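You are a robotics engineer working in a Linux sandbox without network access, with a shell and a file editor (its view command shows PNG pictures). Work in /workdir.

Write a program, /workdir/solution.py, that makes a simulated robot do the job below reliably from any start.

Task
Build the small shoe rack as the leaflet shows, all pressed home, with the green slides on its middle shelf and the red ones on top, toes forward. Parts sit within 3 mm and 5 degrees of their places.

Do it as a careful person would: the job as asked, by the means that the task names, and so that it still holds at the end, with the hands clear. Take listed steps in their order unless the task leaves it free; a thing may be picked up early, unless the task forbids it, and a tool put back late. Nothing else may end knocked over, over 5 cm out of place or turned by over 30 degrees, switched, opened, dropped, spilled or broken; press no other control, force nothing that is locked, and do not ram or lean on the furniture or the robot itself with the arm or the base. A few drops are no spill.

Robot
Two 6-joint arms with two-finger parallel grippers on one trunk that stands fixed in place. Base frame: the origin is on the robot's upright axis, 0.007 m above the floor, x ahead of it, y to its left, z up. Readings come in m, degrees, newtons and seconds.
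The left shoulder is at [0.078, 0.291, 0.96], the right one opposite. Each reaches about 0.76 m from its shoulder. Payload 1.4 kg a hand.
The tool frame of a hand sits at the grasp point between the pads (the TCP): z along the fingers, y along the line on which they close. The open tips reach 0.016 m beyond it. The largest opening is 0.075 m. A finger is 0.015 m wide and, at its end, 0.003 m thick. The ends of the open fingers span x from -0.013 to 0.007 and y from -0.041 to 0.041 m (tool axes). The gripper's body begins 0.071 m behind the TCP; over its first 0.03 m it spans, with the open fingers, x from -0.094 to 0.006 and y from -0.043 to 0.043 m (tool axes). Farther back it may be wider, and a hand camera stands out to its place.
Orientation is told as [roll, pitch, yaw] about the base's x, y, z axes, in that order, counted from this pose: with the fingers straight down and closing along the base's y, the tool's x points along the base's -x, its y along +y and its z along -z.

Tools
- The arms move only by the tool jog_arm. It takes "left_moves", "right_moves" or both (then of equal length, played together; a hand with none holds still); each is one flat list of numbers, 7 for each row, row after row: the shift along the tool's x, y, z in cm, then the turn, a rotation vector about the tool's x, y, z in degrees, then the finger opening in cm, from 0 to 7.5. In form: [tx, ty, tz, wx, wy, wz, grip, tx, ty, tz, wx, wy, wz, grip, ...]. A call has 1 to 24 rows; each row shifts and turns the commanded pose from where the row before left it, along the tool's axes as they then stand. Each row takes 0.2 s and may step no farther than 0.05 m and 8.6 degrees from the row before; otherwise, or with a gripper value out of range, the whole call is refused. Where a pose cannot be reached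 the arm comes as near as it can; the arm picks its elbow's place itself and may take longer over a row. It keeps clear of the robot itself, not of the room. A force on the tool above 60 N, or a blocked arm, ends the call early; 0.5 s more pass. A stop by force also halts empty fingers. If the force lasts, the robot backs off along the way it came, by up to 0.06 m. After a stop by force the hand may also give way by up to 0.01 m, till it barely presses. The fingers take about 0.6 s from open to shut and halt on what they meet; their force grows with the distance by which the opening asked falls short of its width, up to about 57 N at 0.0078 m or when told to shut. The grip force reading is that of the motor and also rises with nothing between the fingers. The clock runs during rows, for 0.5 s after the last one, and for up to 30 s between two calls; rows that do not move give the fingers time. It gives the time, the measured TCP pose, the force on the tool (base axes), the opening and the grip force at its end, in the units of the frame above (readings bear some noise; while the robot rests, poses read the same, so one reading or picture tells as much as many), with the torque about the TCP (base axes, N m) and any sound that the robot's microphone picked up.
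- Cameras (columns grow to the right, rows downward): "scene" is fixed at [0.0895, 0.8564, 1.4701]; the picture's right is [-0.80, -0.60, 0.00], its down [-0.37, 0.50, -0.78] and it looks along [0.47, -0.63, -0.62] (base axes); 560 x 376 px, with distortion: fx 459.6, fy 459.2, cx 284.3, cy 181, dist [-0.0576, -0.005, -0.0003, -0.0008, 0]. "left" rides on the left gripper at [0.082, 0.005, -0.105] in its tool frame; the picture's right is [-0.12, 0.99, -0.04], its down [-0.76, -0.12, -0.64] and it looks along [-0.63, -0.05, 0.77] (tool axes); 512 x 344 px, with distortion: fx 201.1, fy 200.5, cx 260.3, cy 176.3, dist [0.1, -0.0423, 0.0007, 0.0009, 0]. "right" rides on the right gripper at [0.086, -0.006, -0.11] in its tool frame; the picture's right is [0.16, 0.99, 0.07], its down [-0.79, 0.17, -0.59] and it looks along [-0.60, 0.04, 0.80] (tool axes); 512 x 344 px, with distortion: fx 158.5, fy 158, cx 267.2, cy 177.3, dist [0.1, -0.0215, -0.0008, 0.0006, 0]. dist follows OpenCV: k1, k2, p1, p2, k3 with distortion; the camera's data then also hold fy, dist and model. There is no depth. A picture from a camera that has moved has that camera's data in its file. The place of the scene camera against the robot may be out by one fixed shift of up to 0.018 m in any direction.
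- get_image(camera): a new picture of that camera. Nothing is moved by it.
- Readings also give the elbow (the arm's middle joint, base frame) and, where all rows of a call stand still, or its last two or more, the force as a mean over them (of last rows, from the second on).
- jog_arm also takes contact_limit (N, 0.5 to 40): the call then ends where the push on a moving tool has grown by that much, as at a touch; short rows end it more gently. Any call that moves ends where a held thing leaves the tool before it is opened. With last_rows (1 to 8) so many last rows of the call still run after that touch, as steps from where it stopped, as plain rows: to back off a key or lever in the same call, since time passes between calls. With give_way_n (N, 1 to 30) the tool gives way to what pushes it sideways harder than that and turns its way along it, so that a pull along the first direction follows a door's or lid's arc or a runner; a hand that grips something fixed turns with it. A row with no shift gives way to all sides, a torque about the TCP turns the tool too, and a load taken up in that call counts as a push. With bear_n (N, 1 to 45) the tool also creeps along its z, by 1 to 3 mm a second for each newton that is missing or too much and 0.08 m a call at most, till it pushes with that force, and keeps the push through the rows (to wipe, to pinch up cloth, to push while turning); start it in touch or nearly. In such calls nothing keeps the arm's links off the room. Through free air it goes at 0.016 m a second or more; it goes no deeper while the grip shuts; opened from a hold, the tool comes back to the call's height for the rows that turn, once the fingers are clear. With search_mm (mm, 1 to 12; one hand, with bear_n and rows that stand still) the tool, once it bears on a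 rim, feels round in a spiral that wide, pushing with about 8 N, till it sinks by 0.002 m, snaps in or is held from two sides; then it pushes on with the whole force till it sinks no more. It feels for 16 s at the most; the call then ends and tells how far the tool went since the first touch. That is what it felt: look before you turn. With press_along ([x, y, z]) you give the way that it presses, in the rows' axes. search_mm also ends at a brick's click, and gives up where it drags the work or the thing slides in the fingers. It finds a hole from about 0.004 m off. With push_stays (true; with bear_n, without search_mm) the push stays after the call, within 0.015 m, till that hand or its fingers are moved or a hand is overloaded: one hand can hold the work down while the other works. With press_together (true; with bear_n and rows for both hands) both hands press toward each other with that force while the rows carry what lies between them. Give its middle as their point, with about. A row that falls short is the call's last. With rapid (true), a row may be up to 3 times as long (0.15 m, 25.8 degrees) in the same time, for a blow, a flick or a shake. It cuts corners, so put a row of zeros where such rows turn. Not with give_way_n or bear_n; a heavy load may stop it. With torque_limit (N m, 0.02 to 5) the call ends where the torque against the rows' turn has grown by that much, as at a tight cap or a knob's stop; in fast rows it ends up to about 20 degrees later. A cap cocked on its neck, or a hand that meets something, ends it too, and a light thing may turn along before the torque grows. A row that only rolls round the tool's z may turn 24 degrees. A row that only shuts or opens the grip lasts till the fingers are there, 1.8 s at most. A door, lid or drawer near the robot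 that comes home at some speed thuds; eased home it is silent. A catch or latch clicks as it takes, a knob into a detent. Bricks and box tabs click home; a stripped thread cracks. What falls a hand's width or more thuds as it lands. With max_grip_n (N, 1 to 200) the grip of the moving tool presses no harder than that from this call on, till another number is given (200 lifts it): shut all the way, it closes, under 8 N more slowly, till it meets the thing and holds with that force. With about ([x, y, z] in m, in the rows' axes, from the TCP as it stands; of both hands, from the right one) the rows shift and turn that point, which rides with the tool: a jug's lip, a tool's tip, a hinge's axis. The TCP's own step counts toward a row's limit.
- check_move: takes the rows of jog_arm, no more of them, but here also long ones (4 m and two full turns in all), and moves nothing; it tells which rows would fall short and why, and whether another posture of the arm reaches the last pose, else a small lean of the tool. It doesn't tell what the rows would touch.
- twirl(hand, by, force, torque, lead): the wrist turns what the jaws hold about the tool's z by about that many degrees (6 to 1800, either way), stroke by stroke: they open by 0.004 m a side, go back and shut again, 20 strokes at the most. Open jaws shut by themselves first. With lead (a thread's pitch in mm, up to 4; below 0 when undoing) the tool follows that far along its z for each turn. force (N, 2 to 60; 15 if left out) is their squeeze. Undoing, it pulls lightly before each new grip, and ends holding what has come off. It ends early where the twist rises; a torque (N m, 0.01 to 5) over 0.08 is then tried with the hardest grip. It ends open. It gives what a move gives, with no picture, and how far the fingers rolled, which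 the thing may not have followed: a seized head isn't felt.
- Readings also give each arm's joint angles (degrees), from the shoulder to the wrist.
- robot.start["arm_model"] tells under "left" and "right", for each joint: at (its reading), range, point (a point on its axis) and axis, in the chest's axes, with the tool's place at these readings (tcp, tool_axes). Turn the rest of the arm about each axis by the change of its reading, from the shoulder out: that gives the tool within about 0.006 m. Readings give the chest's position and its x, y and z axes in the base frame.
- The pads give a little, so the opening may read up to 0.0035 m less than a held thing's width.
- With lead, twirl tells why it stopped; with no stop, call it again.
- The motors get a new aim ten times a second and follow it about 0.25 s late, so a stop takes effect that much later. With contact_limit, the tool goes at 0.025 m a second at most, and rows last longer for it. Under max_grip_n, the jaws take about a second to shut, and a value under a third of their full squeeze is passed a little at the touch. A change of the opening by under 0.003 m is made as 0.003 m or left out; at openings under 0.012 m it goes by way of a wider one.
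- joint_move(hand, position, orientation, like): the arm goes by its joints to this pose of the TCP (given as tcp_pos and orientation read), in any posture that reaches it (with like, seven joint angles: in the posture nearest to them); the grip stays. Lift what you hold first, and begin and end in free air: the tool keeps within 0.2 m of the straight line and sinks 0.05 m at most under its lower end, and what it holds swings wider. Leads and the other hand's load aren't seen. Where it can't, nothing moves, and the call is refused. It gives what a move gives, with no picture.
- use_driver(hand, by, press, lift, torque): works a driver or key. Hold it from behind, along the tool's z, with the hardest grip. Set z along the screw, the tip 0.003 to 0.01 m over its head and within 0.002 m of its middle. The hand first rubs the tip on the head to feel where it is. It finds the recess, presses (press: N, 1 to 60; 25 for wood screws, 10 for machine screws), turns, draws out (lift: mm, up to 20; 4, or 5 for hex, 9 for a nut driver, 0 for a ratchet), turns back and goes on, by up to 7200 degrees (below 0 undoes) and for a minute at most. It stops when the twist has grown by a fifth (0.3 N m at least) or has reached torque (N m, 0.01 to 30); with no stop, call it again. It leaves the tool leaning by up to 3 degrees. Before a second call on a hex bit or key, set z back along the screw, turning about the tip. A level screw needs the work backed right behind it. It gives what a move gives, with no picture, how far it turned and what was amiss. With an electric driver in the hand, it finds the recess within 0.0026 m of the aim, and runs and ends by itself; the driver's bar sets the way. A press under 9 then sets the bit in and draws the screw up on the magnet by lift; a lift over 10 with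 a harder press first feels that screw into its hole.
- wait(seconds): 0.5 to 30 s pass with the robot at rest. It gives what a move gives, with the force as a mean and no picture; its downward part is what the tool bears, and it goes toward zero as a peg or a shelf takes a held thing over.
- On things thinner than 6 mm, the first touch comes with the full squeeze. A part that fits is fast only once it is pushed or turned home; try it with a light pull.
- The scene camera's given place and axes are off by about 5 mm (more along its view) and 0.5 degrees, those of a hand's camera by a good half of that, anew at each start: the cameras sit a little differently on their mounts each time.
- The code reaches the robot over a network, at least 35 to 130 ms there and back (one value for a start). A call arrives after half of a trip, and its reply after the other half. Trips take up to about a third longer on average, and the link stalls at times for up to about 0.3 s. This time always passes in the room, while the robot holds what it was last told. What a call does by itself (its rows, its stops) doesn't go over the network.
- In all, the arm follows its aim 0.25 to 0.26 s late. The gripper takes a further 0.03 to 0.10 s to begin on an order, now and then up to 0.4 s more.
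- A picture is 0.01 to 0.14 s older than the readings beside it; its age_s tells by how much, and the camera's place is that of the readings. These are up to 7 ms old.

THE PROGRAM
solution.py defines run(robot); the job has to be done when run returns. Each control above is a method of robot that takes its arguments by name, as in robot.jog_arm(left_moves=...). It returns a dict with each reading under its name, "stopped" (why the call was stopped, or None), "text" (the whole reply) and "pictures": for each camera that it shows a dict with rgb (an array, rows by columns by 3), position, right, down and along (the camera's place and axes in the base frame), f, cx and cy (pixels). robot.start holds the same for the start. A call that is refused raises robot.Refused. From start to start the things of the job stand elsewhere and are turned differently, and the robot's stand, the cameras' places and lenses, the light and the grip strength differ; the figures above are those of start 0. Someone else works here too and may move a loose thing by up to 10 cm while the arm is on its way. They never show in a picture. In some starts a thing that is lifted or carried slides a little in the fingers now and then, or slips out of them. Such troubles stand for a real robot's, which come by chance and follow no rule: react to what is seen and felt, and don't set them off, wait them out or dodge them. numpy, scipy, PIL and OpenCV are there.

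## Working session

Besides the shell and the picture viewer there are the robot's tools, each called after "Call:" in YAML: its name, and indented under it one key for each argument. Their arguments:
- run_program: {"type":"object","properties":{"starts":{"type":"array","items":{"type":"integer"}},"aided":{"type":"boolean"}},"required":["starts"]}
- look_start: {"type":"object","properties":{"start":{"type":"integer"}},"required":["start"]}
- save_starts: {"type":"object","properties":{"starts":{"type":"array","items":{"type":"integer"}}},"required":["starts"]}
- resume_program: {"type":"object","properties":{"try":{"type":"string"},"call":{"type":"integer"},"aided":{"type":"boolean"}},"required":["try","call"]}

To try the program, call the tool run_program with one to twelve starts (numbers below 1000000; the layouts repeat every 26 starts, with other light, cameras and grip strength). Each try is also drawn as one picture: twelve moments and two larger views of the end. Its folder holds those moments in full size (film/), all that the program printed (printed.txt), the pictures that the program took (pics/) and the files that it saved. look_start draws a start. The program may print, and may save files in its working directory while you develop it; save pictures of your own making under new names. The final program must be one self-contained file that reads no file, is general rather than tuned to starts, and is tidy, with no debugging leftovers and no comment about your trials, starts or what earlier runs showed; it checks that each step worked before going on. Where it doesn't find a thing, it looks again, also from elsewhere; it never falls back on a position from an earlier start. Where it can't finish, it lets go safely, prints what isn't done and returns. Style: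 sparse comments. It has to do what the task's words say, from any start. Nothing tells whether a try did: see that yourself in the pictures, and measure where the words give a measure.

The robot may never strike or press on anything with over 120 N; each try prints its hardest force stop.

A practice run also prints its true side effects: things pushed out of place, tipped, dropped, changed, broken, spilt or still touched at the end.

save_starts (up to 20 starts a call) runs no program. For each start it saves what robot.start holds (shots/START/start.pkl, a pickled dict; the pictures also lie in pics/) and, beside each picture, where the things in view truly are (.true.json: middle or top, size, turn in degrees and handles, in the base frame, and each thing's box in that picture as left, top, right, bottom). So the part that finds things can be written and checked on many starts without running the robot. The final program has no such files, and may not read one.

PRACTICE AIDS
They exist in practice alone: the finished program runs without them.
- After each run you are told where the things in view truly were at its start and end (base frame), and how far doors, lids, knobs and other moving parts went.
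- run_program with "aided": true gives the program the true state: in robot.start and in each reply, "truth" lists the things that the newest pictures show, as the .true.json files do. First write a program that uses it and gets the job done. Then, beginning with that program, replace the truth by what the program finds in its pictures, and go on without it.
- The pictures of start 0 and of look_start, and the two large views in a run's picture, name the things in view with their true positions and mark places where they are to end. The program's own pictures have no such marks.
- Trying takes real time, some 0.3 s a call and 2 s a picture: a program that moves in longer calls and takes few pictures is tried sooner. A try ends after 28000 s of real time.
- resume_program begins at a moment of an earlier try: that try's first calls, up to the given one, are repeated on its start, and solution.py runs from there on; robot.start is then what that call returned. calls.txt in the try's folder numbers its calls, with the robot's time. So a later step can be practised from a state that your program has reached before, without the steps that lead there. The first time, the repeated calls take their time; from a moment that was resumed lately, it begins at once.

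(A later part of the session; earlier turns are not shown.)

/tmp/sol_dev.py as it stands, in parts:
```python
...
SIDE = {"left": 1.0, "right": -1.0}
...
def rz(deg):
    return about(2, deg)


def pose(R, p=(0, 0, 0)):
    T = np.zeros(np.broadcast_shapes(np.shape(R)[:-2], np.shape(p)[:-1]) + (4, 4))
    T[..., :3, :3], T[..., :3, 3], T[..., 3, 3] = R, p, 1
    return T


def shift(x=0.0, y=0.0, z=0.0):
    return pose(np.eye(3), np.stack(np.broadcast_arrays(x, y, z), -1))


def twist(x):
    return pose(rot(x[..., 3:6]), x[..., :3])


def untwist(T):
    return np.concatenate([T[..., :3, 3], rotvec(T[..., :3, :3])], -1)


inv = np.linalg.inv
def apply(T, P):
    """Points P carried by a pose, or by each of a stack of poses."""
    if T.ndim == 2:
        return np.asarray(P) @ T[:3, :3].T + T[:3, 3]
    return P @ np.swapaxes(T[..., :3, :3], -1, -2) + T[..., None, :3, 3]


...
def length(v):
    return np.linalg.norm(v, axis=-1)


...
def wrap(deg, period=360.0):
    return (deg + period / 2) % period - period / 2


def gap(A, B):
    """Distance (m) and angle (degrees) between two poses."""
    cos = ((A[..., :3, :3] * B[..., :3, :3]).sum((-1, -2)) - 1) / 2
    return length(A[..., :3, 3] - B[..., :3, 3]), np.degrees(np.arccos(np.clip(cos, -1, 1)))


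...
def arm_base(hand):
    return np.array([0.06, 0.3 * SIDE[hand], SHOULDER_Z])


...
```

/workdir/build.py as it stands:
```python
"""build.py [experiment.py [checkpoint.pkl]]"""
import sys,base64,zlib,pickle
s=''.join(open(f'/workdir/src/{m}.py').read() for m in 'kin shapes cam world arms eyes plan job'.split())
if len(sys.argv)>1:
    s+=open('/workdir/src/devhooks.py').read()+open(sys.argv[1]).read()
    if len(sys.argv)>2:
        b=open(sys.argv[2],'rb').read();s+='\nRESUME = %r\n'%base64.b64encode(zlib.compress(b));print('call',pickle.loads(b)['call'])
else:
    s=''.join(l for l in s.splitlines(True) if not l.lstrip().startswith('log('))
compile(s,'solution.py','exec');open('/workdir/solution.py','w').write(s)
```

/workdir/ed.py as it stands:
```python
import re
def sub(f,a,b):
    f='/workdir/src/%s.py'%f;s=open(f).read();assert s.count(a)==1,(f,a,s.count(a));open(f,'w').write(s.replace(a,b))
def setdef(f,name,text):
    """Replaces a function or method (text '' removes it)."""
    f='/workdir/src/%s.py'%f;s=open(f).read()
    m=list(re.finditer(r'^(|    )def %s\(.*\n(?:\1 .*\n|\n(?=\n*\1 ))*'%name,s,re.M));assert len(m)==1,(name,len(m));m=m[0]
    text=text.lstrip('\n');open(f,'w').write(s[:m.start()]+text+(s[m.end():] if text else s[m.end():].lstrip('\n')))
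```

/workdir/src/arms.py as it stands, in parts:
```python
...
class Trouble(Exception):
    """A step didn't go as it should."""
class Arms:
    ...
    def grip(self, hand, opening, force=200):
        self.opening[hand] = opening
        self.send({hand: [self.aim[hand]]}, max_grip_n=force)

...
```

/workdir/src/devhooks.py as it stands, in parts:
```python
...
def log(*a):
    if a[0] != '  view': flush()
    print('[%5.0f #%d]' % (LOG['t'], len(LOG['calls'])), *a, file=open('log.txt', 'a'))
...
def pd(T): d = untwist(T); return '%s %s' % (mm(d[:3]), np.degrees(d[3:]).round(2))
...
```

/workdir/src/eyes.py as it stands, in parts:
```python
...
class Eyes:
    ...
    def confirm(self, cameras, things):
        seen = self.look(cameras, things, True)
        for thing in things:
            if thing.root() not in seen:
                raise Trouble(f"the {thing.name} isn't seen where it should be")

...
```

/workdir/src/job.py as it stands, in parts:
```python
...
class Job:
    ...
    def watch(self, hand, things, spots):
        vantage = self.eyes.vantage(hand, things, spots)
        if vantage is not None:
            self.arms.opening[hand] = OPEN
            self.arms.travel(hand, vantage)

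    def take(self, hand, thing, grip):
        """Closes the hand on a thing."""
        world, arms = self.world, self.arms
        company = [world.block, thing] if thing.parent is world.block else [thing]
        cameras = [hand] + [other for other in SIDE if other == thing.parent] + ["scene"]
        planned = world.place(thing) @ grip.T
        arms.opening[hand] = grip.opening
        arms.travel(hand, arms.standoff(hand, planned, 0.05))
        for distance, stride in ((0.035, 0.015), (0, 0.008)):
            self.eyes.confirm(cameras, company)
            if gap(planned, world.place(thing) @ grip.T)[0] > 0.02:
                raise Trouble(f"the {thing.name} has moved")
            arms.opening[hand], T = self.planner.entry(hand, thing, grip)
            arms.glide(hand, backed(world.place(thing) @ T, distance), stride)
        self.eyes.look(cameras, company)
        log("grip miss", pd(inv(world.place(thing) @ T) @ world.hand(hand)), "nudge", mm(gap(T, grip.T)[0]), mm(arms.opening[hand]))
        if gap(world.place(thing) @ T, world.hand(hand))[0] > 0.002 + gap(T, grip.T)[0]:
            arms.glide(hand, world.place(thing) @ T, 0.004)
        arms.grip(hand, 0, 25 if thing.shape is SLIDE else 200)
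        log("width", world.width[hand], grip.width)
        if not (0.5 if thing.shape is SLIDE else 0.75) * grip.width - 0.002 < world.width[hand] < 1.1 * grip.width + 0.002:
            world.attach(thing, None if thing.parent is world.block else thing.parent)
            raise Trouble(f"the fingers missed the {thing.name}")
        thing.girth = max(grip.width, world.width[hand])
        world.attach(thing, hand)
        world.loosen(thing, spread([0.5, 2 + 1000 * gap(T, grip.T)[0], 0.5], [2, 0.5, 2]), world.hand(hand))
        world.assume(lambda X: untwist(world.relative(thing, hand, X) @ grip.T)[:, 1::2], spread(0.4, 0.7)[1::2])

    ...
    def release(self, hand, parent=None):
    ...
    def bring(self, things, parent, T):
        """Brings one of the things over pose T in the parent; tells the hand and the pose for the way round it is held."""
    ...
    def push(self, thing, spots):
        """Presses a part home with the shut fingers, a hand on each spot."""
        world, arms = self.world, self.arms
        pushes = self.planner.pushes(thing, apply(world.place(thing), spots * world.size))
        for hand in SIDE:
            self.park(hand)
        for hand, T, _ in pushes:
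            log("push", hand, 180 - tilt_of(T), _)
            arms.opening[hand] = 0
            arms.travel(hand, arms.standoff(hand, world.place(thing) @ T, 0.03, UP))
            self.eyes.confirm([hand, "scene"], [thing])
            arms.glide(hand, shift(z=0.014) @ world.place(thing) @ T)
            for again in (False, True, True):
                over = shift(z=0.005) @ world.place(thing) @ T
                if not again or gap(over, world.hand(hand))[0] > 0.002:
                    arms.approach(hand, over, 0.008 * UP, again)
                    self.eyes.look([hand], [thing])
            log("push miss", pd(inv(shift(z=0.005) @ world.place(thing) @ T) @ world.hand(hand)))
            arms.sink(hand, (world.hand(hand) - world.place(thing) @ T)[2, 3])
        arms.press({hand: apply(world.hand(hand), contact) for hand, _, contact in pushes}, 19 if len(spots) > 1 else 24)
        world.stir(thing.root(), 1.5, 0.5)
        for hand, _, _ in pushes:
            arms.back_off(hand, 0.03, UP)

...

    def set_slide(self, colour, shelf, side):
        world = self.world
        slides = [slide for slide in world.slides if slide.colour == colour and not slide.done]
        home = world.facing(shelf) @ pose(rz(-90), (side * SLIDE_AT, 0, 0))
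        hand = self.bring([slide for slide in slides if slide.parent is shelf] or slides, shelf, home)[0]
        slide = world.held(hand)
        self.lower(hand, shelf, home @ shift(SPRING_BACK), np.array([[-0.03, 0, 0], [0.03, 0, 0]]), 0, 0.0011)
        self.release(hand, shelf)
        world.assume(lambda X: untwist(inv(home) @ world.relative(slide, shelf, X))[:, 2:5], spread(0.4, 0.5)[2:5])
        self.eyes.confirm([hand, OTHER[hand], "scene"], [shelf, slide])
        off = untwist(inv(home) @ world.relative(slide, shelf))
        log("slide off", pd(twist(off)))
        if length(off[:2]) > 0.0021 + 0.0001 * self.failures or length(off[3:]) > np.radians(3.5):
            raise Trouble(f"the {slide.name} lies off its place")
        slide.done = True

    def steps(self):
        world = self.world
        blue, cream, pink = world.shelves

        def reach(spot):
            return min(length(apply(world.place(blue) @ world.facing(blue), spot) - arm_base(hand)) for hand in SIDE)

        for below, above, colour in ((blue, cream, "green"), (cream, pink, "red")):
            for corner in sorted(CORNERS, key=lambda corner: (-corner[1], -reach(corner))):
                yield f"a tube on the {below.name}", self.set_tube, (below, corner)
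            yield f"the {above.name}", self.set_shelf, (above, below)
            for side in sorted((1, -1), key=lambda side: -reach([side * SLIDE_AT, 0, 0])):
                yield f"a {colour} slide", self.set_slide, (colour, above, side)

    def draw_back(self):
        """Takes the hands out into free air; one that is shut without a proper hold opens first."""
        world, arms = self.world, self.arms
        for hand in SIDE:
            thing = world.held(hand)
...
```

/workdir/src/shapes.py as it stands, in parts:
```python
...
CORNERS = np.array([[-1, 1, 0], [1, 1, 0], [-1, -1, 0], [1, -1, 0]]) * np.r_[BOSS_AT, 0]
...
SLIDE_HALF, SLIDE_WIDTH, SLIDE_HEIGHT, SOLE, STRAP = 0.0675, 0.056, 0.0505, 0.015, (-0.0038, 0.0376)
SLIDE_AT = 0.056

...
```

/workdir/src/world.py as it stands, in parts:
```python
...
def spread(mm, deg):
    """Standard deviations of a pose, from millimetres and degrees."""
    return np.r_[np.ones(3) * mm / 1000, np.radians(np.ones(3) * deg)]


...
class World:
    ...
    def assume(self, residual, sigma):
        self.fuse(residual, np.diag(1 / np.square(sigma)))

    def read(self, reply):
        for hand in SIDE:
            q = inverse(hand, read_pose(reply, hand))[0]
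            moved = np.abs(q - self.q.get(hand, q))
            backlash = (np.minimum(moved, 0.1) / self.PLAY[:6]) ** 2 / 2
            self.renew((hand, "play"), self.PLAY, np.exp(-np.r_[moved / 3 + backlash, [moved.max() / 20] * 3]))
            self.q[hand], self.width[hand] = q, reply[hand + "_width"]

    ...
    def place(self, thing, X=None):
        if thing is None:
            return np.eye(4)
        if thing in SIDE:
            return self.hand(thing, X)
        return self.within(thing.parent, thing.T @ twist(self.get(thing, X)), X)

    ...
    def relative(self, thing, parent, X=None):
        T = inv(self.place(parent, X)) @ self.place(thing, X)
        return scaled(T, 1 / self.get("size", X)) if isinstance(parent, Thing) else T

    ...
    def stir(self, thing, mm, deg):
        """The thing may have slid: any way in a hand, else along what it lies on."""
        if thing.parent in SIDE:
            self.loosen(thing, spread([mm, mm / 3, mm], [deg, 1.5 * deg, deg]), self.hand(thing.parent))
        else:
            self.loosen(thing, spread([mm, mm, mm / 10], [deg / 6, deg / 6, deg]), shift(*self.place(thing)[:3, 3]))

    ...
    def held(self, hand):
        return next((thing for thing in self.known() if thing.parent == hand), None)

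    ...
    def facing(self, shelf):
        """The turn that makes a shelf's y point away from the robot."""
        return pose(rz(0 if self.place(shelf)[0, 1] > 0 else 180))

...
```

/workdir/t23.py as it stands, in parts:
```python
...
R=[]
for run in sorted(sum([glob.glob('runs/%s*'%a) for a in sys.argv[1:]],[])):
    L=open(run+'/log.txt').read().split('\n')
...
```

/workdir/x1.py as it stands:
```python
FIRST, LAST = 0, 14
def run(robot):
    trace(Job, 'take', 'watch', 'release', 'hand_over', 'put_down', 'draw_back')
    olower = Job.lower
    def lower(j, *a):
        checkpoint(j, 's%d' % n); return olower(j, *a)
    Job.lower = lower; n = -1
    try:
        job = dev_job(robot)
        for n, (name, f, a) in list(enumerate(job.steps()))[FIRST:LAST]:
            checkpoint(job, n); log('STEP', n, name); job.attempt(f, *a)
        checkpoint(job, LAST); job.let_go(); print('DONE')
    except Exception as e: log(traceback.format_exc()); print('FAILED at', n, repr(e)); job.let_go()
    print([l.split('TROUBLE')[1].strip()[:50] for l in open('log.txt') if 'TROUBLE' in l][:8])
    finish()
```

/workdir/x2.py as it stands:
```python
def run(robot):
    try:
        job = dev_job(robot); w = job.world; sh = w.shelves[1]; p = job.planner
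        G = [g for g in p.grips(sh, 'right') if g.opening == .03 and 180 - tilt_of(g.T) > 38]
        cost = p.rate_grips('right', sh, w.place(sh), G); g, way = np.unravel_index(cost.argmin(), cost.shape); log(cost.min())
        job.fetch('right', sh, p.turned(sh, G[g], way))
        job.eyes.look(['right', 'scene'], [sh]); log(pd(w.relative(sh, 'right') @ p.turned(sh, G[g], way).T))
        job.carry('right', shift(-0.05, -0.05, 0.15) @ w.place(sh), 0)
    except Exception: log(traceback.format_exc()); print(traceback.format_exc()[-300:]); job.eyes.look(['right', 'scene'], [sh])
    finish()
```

```bash
cd /workdir && tail -32 /tmp/bash_jobs.1000/86d29d290c4b/stdout; python - <<'E'
from ed import *
sub('job','> 0.002 + gap(T, grip.T)[0]:','> 0.002:')
E
nproc
```

```text
class Landings:
    """Learns from missed landings how the arm drifts as it sinks, and where a hole that is known so roughly may yet be."""

0 r41 l29 r17 l11 r45 | l40 | l14 l25 | r53 (25N) l42 r35 l24 l14 r89 | r14 l56 | r32 l45 | 475s sim 58s cpu
1 l53 (27N) r29 l23 r17 l14 r90 | l14 l37 | r24 r52 | l71 (25N) r41 l42 r29 r14 l89 | l52 | r0 l52 | 495s sim 48s cpu
2 l47 r41 l17 r11 l14 r90 | r48 | r0 r37 | l78 (27N) r65 l36 r29 r14 l90 | l14 l60 | l24 r56 | 518s sim 66s cpu
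3 l47 l29 l24 l11 l41 | l24 l25 | r32 l24 | l72 l42 l42 l30 r14 l89 | r14 l48 | l0 l45 | 515s sim 58s cpu
4 l47 r47 r17 l17 r14 l90 | l0 l57 | r24 l44 | l77 r72 (26N) r42 l35 l14 r89 | l52 l72 | r14 l60 | 528s sim 50s cpu
5 l41 r23 l17 r11 l41 | r36 | l32 l0 r32 | l72 r41 l36 r23 r14 l89 | l14 l56 | r0 r48 | 496s sim 51s cpu
6 l23 r29 l11 r11 l17 | l14 l25 | r24 l24 | l30 r29 l24 r29 r14 l89 | l48 | r0 l44 | 482s sim 82s cpu
7 r41 l29 r11 r23 l44 | r14 r33 | l32 r32 | r59 l48 r29 r35 r14 l89 | l14 r48 | r44 r41 | 519s sim 51s cpu
8 l35 r11 l11 r11 r41 | l32 | r32 | l47 r30 l29 r36 l14 r89 | l44 | r0 r48 | 431s sim 36s cpu
9 l29 r23 l11 r11 r41 | r24 l40 | r0 r32 | l47 r30 l23 l47 l14 r89 | l14 l41 | l32 l49 | 510s sim 58s cpu
10 l41 l30 l17 l11 l41 | l24 | r14 l36 | l60 l30 r29 l24 r14 l89 | r14 l48 | l14 l41 | 483s sim 59s cpu
11 l17 r17 l11 r11 l26 | l32 | l14 l25 | l48 r35 l24 r23 r14 l89 | r0 r45 | r48 l48 | 491s sim 69s cpu
12 r29 l29 r11 l11 l14 r90 | r14 r33 | r38 r25 | r53 l42 r29 r47 r14 l89 | l14 r48 | l0 r44 | 529s sim 55s cpu
13 l41 r35 l11 r11 l36 | l14 l33 | l32 l45 | l78 r41 l36 r29 r14 l89 | r14 l53 | r24 l60 | 507s sim 63s cpu
14 r41 r29 r17 r11 r0 | l14 r32 | r32 r25 | r72 (27N) r48 r42 r36 l14 r89 | r48 | l14 r44 | 504s sim 57s cpu
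15 l41 l29 l18 l11 l44 | l24 | r14 l24 | l53 (26N) l42 l36 l24 l14 r89 | r24 l44 | l24 l37 | 483s sim 49s cpu
16 l35 r17 l11 r11 l-12 | l32 | r24 | l60 r35 l30 r23 r44 | l48 | r48 | 401s sim 34s cpu
17 l23 l17 l11 l11 l-6 | l14 | r14 l15 | l42 l30 l30 l42 r14 l89 | l14 l37 | r24 l37 | 479s sim 77s cpu
18 r35 l29 r17 l11 l-6 | l14 l33 | r24 l15 | r41 l48 r29 l30 r14 l89 | l48 | r14 l48 | 486s sim 71s cpu
19 r41 r17 l17 r11 r-17 | r25 | r0 r14 | r59 (27N) r29 r41 r17 r14 l90 | l14 r52 | l32 r44 | 505s sim 55s cpu
20 r59 r41 r23 r11 r14 l90 | r36 | l14 r32 | r72 (25N) r72 r48 r30 l14 r89 | l44 r48 | r46 | 515s sim 42s cpu
21 l29 l17 l11 l11 l17 | l14 | r14 l14 | l48 l24 r29 l24 r14 l89 | r14 l48 | l24 l37 | 494s sim 62s cpu
22 l29 l18 l11 l11 l32 | l14 | r24 l0 | l42 l23 l30 l48 r14 l89 | r14 l48 | l24 l33 | 497s sim 60s cpu
23 l59 (27N) l36 l29 l11 l14 r90 | r14 r48 | r24 l24 | r65 l66 r35 l30 r14 l89 | l52 | l48 | 480s sim 38s cpu
24 l35 l35 l11 l11 l-3 | l14 l15 | r0 l24 | l54 l36 r35 l30 r14 l89 | r14 l44 | l14 l41 | 504s sim 68s cpu
25 l29 r29 l11 l11 r41 | l24 | l32 l25 | l47 r60 l29 l29 l14 r90 | r14 l44 | r14 l40 | 488s sim 160s cpu
==> /tmp/e0 <==

==> /tmp/e1 <==
2
```

```bash
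cd /workdir && sed 's/^FIRST, LAST = .*/FIRST, LAST = 6, 14/' x1.py > x2.py && python build.py x2.py runs/034_start127/c6.pkl
```

```text
call 421
```

Call:
resume_program:
  try: "034_start127"
  call: 421
  aided: true

```text
start 127: the program ran to its end; ended at 1093 s after 453 calls; force stops 1, the hardest at 82 N; side effects: none; picture: runs/035_start127/film.png
truly, at the start (base frame, m): small blue shelf middle [0.537, 0.07, 0.774], turned -97.0 degrees; small green slide middle [0.539, -0.299, 0.785], turned -10.0 degrees; small green slide middle [0.338, -0.291, 0.785], turned 175.0 degrees; small red slide middle [0.438, 0.471, 0.785], turned -175.0 degrees; small red slide middle [0.631, 0.44, 0.785], turned 154.0 degrees; small cream shelf middle [0.513, 0.321, 0.774], turned 173.0 degrees; small pink shelf middle [0.453, -0.166, 0.774], turned 173.0 degrees; short tube middle [0.348, 0.187, 0.831], turned -6.0 degrees; short tube middle [0.398, 0.187, 0.831], turned -153.0 degrees; short tube middle [0.348, 0.115, 0.831], turned -95.0 degrees; short tube middle [0.398, 0.114, 0.831], turned -88.0 degrees; short tube middle [0.348, 0.042, 0.831], turned -23.0 degrees; short tube middle [0.397, 0.042, 0.831], turned -7.0 degrees; short tube middle [0.347, -0.031, 0.831], turned 44.0 degrees; short tube middle [0.397, -0.031, 0.831], turned -14.0 degrees; tube block middle [0.373, 0.078, 0.772], turned -90.0 degrees
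truly, at the end (base frame, m): small blue shelf middle [0.563, 0.052, 0.774], turned -89.0 degrees; small green slide middle [0.563, 0.109, 0.951], turned -179.0 degrees; small green slide middle [0.568, -0.004, 0.951], turned -180.0 degrees; small red slide middle [0.562, 0.109, 1.086], turned -178.0 degrees; small red slide middle [0.563, -0.005, 1.086], turned -179.0 degrees; small cream shelf middle [0.563, 0.052, 0.909], turned 91.0 degrees; small pink shelf middle [0.563, 0.052, 1.044], turned -89.0 degrees; short tube middle [0.629, -0.091, 0.843], turned 14.0 degrees; short tube middle [0.627, 0.195, 0.843], turned -94.0 degrees; short tube middle [0.497, 0.194, 0.843], turned -109.0 degrees; short tube middle [0.499, -0.092, 0.843], turned 168.0 degrees; short tube middle [0.496, 0.194, 0.978], turned 69.0 degrees; short tube middle [0.626, 0.196, 0.978], turned 38.0 degrees; short tube middle [0.63, -0.09, 0.978], turned 30.0 degrees; short tube middle [0.499, -0.092, 0.978], turned -73.0 degrees
DONE
[]
t 1093 cpu 62 calls 874
```

```bash
cd /workdir && cat > t25.py <<'E'
"""true offsets of placed slides over time"""
exec(open('off.py').read())
for run in sorted(sum([glob.glob('runs/%s*'%a) for a in sys.argv[1:]],[])):
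    S={}
    for f in sorted(glob.glob(run+'/v*.pkl')):
        d=pickle.load(open(f,'rb'));T=d['truth'];s=d['state']['x'][0]
        for sh,col in (('cream','green'),('pink','red')):
            A=[u for u in T if sh in u['name']]
            if not A: continue
            A=A[0];yaw=wrap(A['yaw']+90,180)+180
            for u in T:
                if col in u['name'] and abs(u['centre'][2]-A['centre'][2]-.0405*s)<.002:
                    c=(rz(-yaw)@np.subtract(u['centre'],A['centre']))[:2];sg=np.sign(c[1]);c=c-[0,sg*SLIDE_AT*s]
                    if length(c)<.02: S.setdefault((col,sg),{})[d['t']]=1000*c
    print(run)
    for k,v in S.items():
        out=[];last=None
        for t,c in v.items():
            if last is None or length(c-last)>1.5: out.append('%d:(%.0f,%.0f)'%(t,*c));last=c
        print('  ',k[0],int(k[1]),*out[-7:],'end',np.mean(list(v.values())[-(8 if k[0]=='green' else 1):],0).round(1))
E
python t25.py 035 034; grep -n "STEP\|nudge [1-9]\|ROBOT" runs/035_start127/log.txt | cut -c1-110
```

```text
runs/034_start107
   green 1 430:(-3,-1) 440:(0,0) 646:(-2,-1) 663:(-4,1) 667:(-1,0) 778:(-2,-1) end [-0.6  0.2]
   green -1 576:(0,-1) 590:(-1,-0) 663:(-3,0) 667:(1,-0) 914:(-0,1) end [-0.2  0.9]
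   red 1 1174:(-1,-1) end [-1.6  0.3]
   red -1 1260:(-0,-0) end [-1.4  0. ]
runs/034_start108
   green 1 482:(1,-1) 485:(0,1) 624:(-2,1) 657:(-0,1) end [-1.   0.9]
   green -1 570:(-0,-1) 624:(-2,-1) 628:(1,-1) 650:(-1,-1) 657:(1,-1) end [ 1.  -0.9]
   red 1 1031:(-2,-1) end [-3.  -1.1]
   red -1 1121:(1,0) end [1.  0.1]
runs/034_start110
   green 1 380:(1,-1) 385:(-1,1) end [-1.3  0.2]
   green -1 466:(1,1) 558:(-1,-1) end [ 0.3 -0.4]
   red 1 799:(-0,-1) end [-0.3  0.4]
   red -1 908:(0,-0) end [-0.6 -0.6]
runs/034_start114
   green 1 363:(-0,-1) 369:(-2,0) 413:(1,1) 419:(-1,1) end [-1.1  0.3]
   green -1 496:(-2,1) 802:(-1,-1) end [-1.  -1.2]
   red 1 982:(-1,-1) end [-1.1  0.3]
   red -1 1071:(0,-0) end [ 0.1 -0.3]
runs/034_start117
   green -1 402:(-0,0) 407:(-2,1) 453:(-0,0) 459:(-2,1) end [-2.5  0.7]
   green 1 537:(-2,0) 587:(0,1) end [0.1 0.8]
   red -1 991:(-0,0) end [-0.3  0.1]
   red 1 1090:(-3,-1) 1094:(-0,2) 1100:(0,-0) end [0.1 0.8]
runs/034_start125
   green 1 371:(1,-1) end [-0.2 -0.3]
   green -1 474:(-0,-2) end [-1.  -0.4]
   red 1 888:(-2,1) end [-1.2 -0.3]
   red -1 982:(-0,-0) end [-1.  -0.1]
runs/034_start126
   green 1 378:(3,0) 422:(1,1) 428:(-1,1) end [-1.3  1.1]
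   green -1 511:(-1,0) end [-1.3  1.4]
   red 1 907:(2,1) 912:(-0,-0) end [-0.5 -0. ]
   red -1 993:(0,0) end [0.6 1. ]
runs/034_start127
   green 1 459:(-1,-0) end [-1.  -1.2]
runs/034_start128
   green 1 399:(1,-2) 602:(-2,-1) end [-1.9 -0.8]
   green -1 504:(1,2) 543:(-0,-0) end [0.9 0.7]
   red 1 957:(0,-2) end [-0.9 -0.7]
   red -1 1060:(2,-1) 1067:(-0,-0) end [-0.  -0.4]
runs/034_start129
   green 1 450:(-1,0) 557:(1,1) 563:(-1,1) 894:(0,0) end [0.3 0.3]
   green -1 638:(0,2) end [-0.5  0.7]
   red 1 1108:(-0,-1) end [-1.4 -1. ]
   red -1 1208:(-0,-1) end [ 0.7 -0.3]
runs/035_start127
   green 1 527:(-4,-1) end [-4.  -2.2]
   green -1 601:(0,0) 609:(3,-1) 614:(0,1) end [-1.   1.2]
   red 1 1031:(1,-1) end [ 1.  -1.2]
   red -1 1078:(-0,0) end [0.  1.2]
2:[    0 #421] STEP 6 a green slide
10:[  532 #431] grip miss [-2.9  3.4 -1.9] [-0.61 -0.51  0.16] nudge 6.0 63.2
69:[  619 #495] STEP 7 a tube on the cream shelf
99:[  662 #529] ROBOT None ['heard: snap']
102:[  669 #534] STEP 8 a tube on the cream shelf
139:[  717 #574] ROBOT None ['heard: snap']
142:[  724 #579] STEP 9 a tube on the cream shelf
170:[  759 #609] ROBOT None ['heard: snap']
173:[  765 #614] STEP 10 a tube on the cream shelf
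211:[  811 #654] ROBOT None ['heard: snap']
214:[  817 #659] STEP 11 the pink shelf
308:[  956 #773] ROBOT None ['heard: snap']
310:[  961 #777] STEP 12 a red slide
359:[ 1036 #834] STEP 13 a red slide
```

```bash
cd /workdir && python - <<'E'
from ed import *
setdef('job','set_slide','''    def lies_at(self, slide, shelf, home, play):
        self.eyes.confirm([*SIDE, "scene"], [shelf, slide])
        off = untwist(inv(home) @ self.world.relative(slide, shelf))
        log("slide off", pd(twist(off)))
        return length(off[:2]) < play and abs(off[2]) < 0.004 and length(off[3:]) < np.radians(3.5)

    def set_slide(self, colour, shelf, home):
        world = self.world
        slides = [slide for slide in world.slides if slide.colour == colour and not slide.done]
        hand = self.bring([slide for slide in slides if slide.parent is shelf] or slides, shelf, home)[0]
        slide = world.held(hand)
        self.lower(hand, shelf, home @ shift(SPRING_BACK), SLIDE_SPOTS, 0, 0.0011)
        self.release(hand, shelf)
        world.assume(lambda X: untwist(inv(home) @ world.relative(slide, shelf, X))[:, 2:5], spread(0.4, 0.5)[2:5])
        slide.done = self.lies_at(slide, shelf, home, 0.0019 + 0.00013 * self.failures)
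        if not slide.done:
            raise Trouble(f"the {slide.name} lies off its place")

    def check_slide(self, colour, shelf, home):
        """Sets a slide anew if it hasn't stayed in its place."""
        world = self.world
        for slide in world.slides:
            if slide.done and gap(home, world.relative(slide, shelf))[0] < SLIDE_AT:
                slide.done = False
                world.stir(slide, 1, 1)
                self.watch("left", [shelf, slide], apply(world.place(slide), SLIDE_SPOTS))
                slide.done = self.lies_at(slide, shelf, home, 0.0026)
                if slide.done:
                    return
        self.set_slide(colour, shelf, home)
''')
setdef('job','steps','''    def steps(self):
        world, checks = self.world, []
        blue, cream, pink = world.shelves

        def reach(spot):
            return min(length(apply(world.place(blue) @ world.facing(blue), spot) - arm_base(hand)) for hand in SIDE)

        for below, above, colour in ((blue, cream, "green"), (cream, pink, "red")):
            for corner in sorted(CORNERS, key=lambda corner: (-corner[1], -reach(corner))):
                yield f"a tube on the {below.name}", self.set_tube, (below, corner)
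            yield from checks
            yield f"the {above.name}", self.set_shelf, (above, below)
            sides = sorted((1, -1), key=lambda side: -reach([side * SLIDE_AT, 0, 0]))
            for side in sides:
                yield f"a {colour} slide", self.set_slide, (colour, above, side)
            checks = [(f"the check of a {colour} slide", self.check_slide, (colour, above, side)) for side in sides]
        yield from checks
''')
sub('job','''    def lies_at(self, slide, shelf, home, play):''','''    def berth(self, shelf, side):
        """A slide's place on a shelf, with its toe towards the robot."""
        return self.world.facing(shelf) @ pose(rz(-90), (side * SLIDE_AT, 0, 0))

    def lies_at(self, slide, shelf, home, play):''')
sub('job','''    def set_slide(self, colour, shelf, home):
        world = self.world
''','''    def set_slide(self, colour, shelf, side):
        world, home = self.world, self.berth(shelf, side)
''')
sub('job','''    def check_slide(self, colour, shelf, home):
        """Sets a slide anew if it hasn't stayed in its place."""
        world = self.world
''','''    def check_slide(self, colour, shelf, side):
        """Sets a slide anew if it hasn't stayed in its place."""
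        world, home = self.world, self.berth(shelf, side)
''')
sub('job','self.set_slide(colour, shelf, home)','self.set_slide(colour, shelf, side)')
sub('shapes','SLIDE_AT = 0.056','SLIDE_AT, SLIDE_SPOTS = 0.056, np.array([[-0.03, 0, 0], [0.03, 0, 0]])')
E
sed -i 's/^FIRST, LAST = .*/FIRST, LAST = 0, 18/' x1.py
cat src/cam.py
```

```text
# ---------------------------------------------------------------- pictures

TINTS = {"blue": (-0.6, 0.3, 1.0), "cream": (0.6, 0.3, 0.1), "pink": (0.9, -0.6, 0.4),
         "green": (-0.8, 1.4, -0.6), "red": (1.0, -0.9, -0.1), "wood": (0.8, 0.4, -1.2), "pale": (0.2, 0.4, 0.4)}
VIVID, IVORY = ("green", "red"), np.float32([0.61, 0.6, 0.518])


class View:
    """One picture, its lens and the camera's pose as the robot reports it."""

    def __init__(self, camera, picture):
        self.camera = camera
        self.rgb = np.ascontiguousarray(picture["rgb"], np.uint8)
        self.h, self.w = self.rgb.shape[:2]
        u, _, vt = np.linalg.svd(np.array([picture["right"], picture["down"], picture["along"]], float).T)
        self.T = pose(u @ vt, picture["position"])
        self.f = np.float32([picture["f"], picture.get("fy", picture["f"])])
        self.c = np.float32([picture["cx"], picture["cy"]])
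        self.dist = [float(k) for k in picture.get("dist", np.zeros(5))]
        self.soft = cv2.GaussianBlur(self.rgb.astype(np.float32), (0, 0), 0.6)
        self.mask = np.zeros((self.h, self.w), np.uint8)
        r = np.linspace(0, 3, 600)
        bent = self.bend(r, 0 * r, r * r)[0]
        self.rim = float(r[np.argmax(np.r_[np.diff(bent) < 0.002, True])] ** 2)

    def bend(self, x, y, r2):
        k1, k2, p1, p2, k3 = self.dist
        k = 1 + r2 * (k1 + r2 * (k2 + r2 * k3))
        return x * k + 2 * p1 * x * y + p2 * (r2 + 2 * x * x), y * k + p1 * (r2 + 2 * y * y) + 2 * p2 * x * y

    def project(self, P):
        """Pixels of points (camera axes) and whether they lie in the picture."""
        z = np.maximum(P[..., 2], 1e-3)
        x, y = np.clip(P[..., 0] / z, -9, 9), np.clip(P[..., 1] / z, -9, 9)
        r2 = x * x + y * y
        u, v = self.bend(x, y, np.minimum(r2, self.rim))
        u, v = u * self.f[0] + self.c[0], v * self.f[1] + self.c[1]
        inside = (u > 3) & (v > 3) & (u < self.w - 4) & (v < self.h - 4)
        return np.stack([u, v], -1), inside & (z > 0.01) & (r2 < 0.9 * self.rim)

    def cover(self, pieces):
        for piece in pieces:
            cv2.fillConvexPoly(self.mask, cv2.convexHull(np.int32(self.project(piece)[0])), 255)
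        self.mask = cv2.dilate(self.mask, np.ones((9, 9), np.uint8))

    def shows(self, P):
        uv, inside = self.project(P)
        return uv, inside & (sample(self.mask, uv) == 0)

    def tinted(self, colour):
        """How much of a colour each pixel has; for a vivid one, whatever the shade. With no colour: less shade, more hue."""
        if colour is None:
            return 2 * self.soft - 1.4 * (self.soft @ IVORY)[..., None] * IVORY
        image = self.soft @ np.float32(TINTS[colour])
        return 300 * image / (self.soft.sum(2) + 30) if colour in VIVID else image


def sample(image, uv):
    flat = np.asarray(uv, np.float32).reshape(-1, 2)
    n = len(flat)
    grid = np.zeros((n + -n % 512 or 512, 2), np.float32)
    grid[:n] = flat
    out = cv2.remap(image, grid.reshape(-1, 512, 2), None, cv2.INTER_LINEAR, borderMode=cv2.BORDER_REPLICATE)
    return out.reshape(len(grid), -1)[:n].reshape(uv.shape[:-1] + image.shape[2:])


def edge_frame(view, T, edges):
    """Pixels of edge points, outward normals there, and how a shift of each point moves it along its normal."""
    P = apply(T, edges[:, :3])
    uv = view.project(P)[0]
    flow = (view.project(P[:, None] + 1e-4 * T[:3, :3].T)[0] - uv[:, None]) / 1e-4
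    along = unit(np.einsum("ni,nij->nj", edges[:, 3:6], flow))
    normal = np.stack([along[:, 1], -along[:, 0]], 1)
    slope = np.einsum("nij,nj->ni", flow, normal)
    way = np.where((slope * edges[:, 6:9]).sum(1) < 0, -1, 1)[:, None]
    return uv, normal * way, slope * way


def find_edges(image, uv, normal, reach, floor):
    """Offset along each normal to where a one-channel image falls most, or a colour image changes most."""
    reach = reach[:, None]
    most = np.ceil(reach.max()) + 1.5
    steps = np.arange(-most, most + 0.1, 0.5)
    line, aside = uv[:, None] + steps[:, None] * normal[:, None], (normal[:, ::-1] * [0.8, -0.8])[:, None]
    profile = (sample(image, line + aside) + sample(image, line - aside)) / 2
    fall = profile[:, :-2] - profile[:, 2:]
    if fall.ndim == 3:
        fall = length(fall)
    a, b, c, at = fall[:, :-2], fall[:, 1:-1], fall[:, 2:], steps[2:-2]
    merit = b * ((b >= a) & (b > c) & (np.abs(at) <= reach)) * (1 - 0.6 * (at / reach) ** 2)
    i, k = np.arange(len(uv)), merit.argmax(1)
    a, b, c = a[i, k], b[i, k], c[i, k]
    offset = at[k] + 0.25 * (a - c) / np.minimum(a - 2 * b + c, -1e-6)
    found = (merit[i, k] > 0) & (b > floor)
    return np.where(found, offset, 0), found * np.clip(b / (3 * floor), 0, 1)


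def contrast(view, image, poses, pairs):
    """For each pose, how plainly the inner points of the pairs stand out from the outer ones."""
    uv, ok = view.shows(apply(np.float32(poses), pairs))
    inner, outer = np.split(sample(image, uv), 2, 1)
    if image.ndim == 3:
        merit = np.tanh(length(inner - outer) / 40) - 0.2
    else:
        merit = np.tanh((inner - outer) / (0.15 * np.abs(inner) + 8))
    return (merit * np.logical_and(*np.split(ok, 2, 1))).mean(1)


def likely_shifts(view, image, T, spread, blur, edges, inset, rng):
    """The few shifts of pose T, drawn from its spread, that suit the picture best."""
    edges = edges[rng.permutation(len(edges))[:140]]
    pairs = np.float32(np.vstack([edges[:, :3] + way * inset * edges[:, 6:9] for way in (-1, 1)]))
    root = np.linalg.cholesky(spread).T

    def merit(Z):
        return contrast(view, image, T @ twist(Z @ root), pairs) - 0.004 * (Z * Z).sum(1)

    Z = np.vstack([np.zeros(6), 1.3 * rng.normal(size=(int(np.clip(200 * blur ** 2, 80, 3000)), 6))])
    score = merit(Z)
    keep = int(np.clip(5 * blur, 3, 24))
    for step in np.geomspace(0.5, min(0.25, 0.2 / blur), 3 if blur < 1 else 6):
        Z = Z[np.argsort(-score)[:keep]]
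        tries = Z[:, None] + step * rng.normal(size=(len(Z), 30, 6)) * (np.arange(30) > 0)[:, None]
        score = merit(tries.reshape(-1, 6)).reshape(len(Z), -1)
        Z, score = tries[np.arange(len(Z)), score.argmax(1)], score.max(1)
        keep = max(3, keep * 3 // 4)
    return Z[np.argsort(-score)[:1 if blur < 1 else 3]] @ root


class Fit:
    """A shift of pose T that puts a shape's edges on the picture's, its information, and the share of edges met."""

    EDGE_NOISE, SHARED_NOISE, FAINTEST = 0.5, 0.1, 2.5

    def __init__(self, view, image, T, spread, visible_edges, start, coarse=False):
        self.count, self.share = 0, 0.0
        # Two further unknowns: how far blur moves every edge, and how much of a thin wall counts to the top.
        prior = np.diag([0.0] * 6 + [1 / 0.25 ** 2, 1 / 0.2 ** 2])
        prior[:6, :6] = inv(spread)
        usual = np.r_[np.zeros(7), 0.25]
        x = np.r_[start, usual[6:]]
        for reach in (5, 3.5, 2.5, 1.5, 1.5):
            at = T @ twist(x)
            edges = visible_edges(at)
            if len(edges) < 12:
                return
            uv, normal, slope = edge_frame(view, at, edges)
            span = np.clip((slope * edges[:, 6:9]).sum(1) * 0.008, 1.5, reach)
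            offset, weight = find_edges(image, uv, normal, span, self.FAINTEST)
            if coarse:
                offset += 0.3 + find_edges(view.soft, uv + (offset[:, None] + 0.3) * normal, normal, 0 * span + 1.5, self.FAINTEST)[0]
            wall = np.maximum(-slope[:, 2] * edges[:, 9], 0)
            J = np.c_[slope @ rot(x[3:6]).T, np.cross(edges[:, :3], slope), np.ones(len(uv)), wall * np.exp(-(wall / 3) ** 2)]
            offset -= J[:, 6:] @ x[6:]
            step, noise = np.zeros(8), self.EDGE_NOISE ** 2 + len(uv) * self.SHARED_NOISE ** 2
            for width in (1.0, 0.5, 0.3, 0.25):
                w = weight / (1 + ((offset - J @ step) / max(reach * width, 0.6)) ** 2) ** 2 / noise
                info = J.T @ (J * w[:, None]) + prior
                step = np.linalg.solve(info, J.T @ (w * offset) - prior @ (x - usual))
            x += step
        self.met = (weight > 0) & (np.abs(offset - J @ step) < np.maximum(0.0005 * length(slope), 0.8))
        self.count, self.share = self.met.sum(), self.met.mean()
        self.shift, self.spread, self.pose = x[:6], inv(info)[:6, :6], T @ twist(x)
        self.surprise = np.sqrt(x[:6] @ prior[:6, :6] @ x[:6])
        self.edges, self.uv, self.normal = edges, uv, normal
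```

```bash
cd /workdir && python mock.py 16 && python build.py x1.py
```

```text
16 l35 r17 l11 r11 l-12 | l32 | r24 | l60 r35 l30 r23 | | r44 | l48 | r48 | | | 411s sim 33s cpu
```

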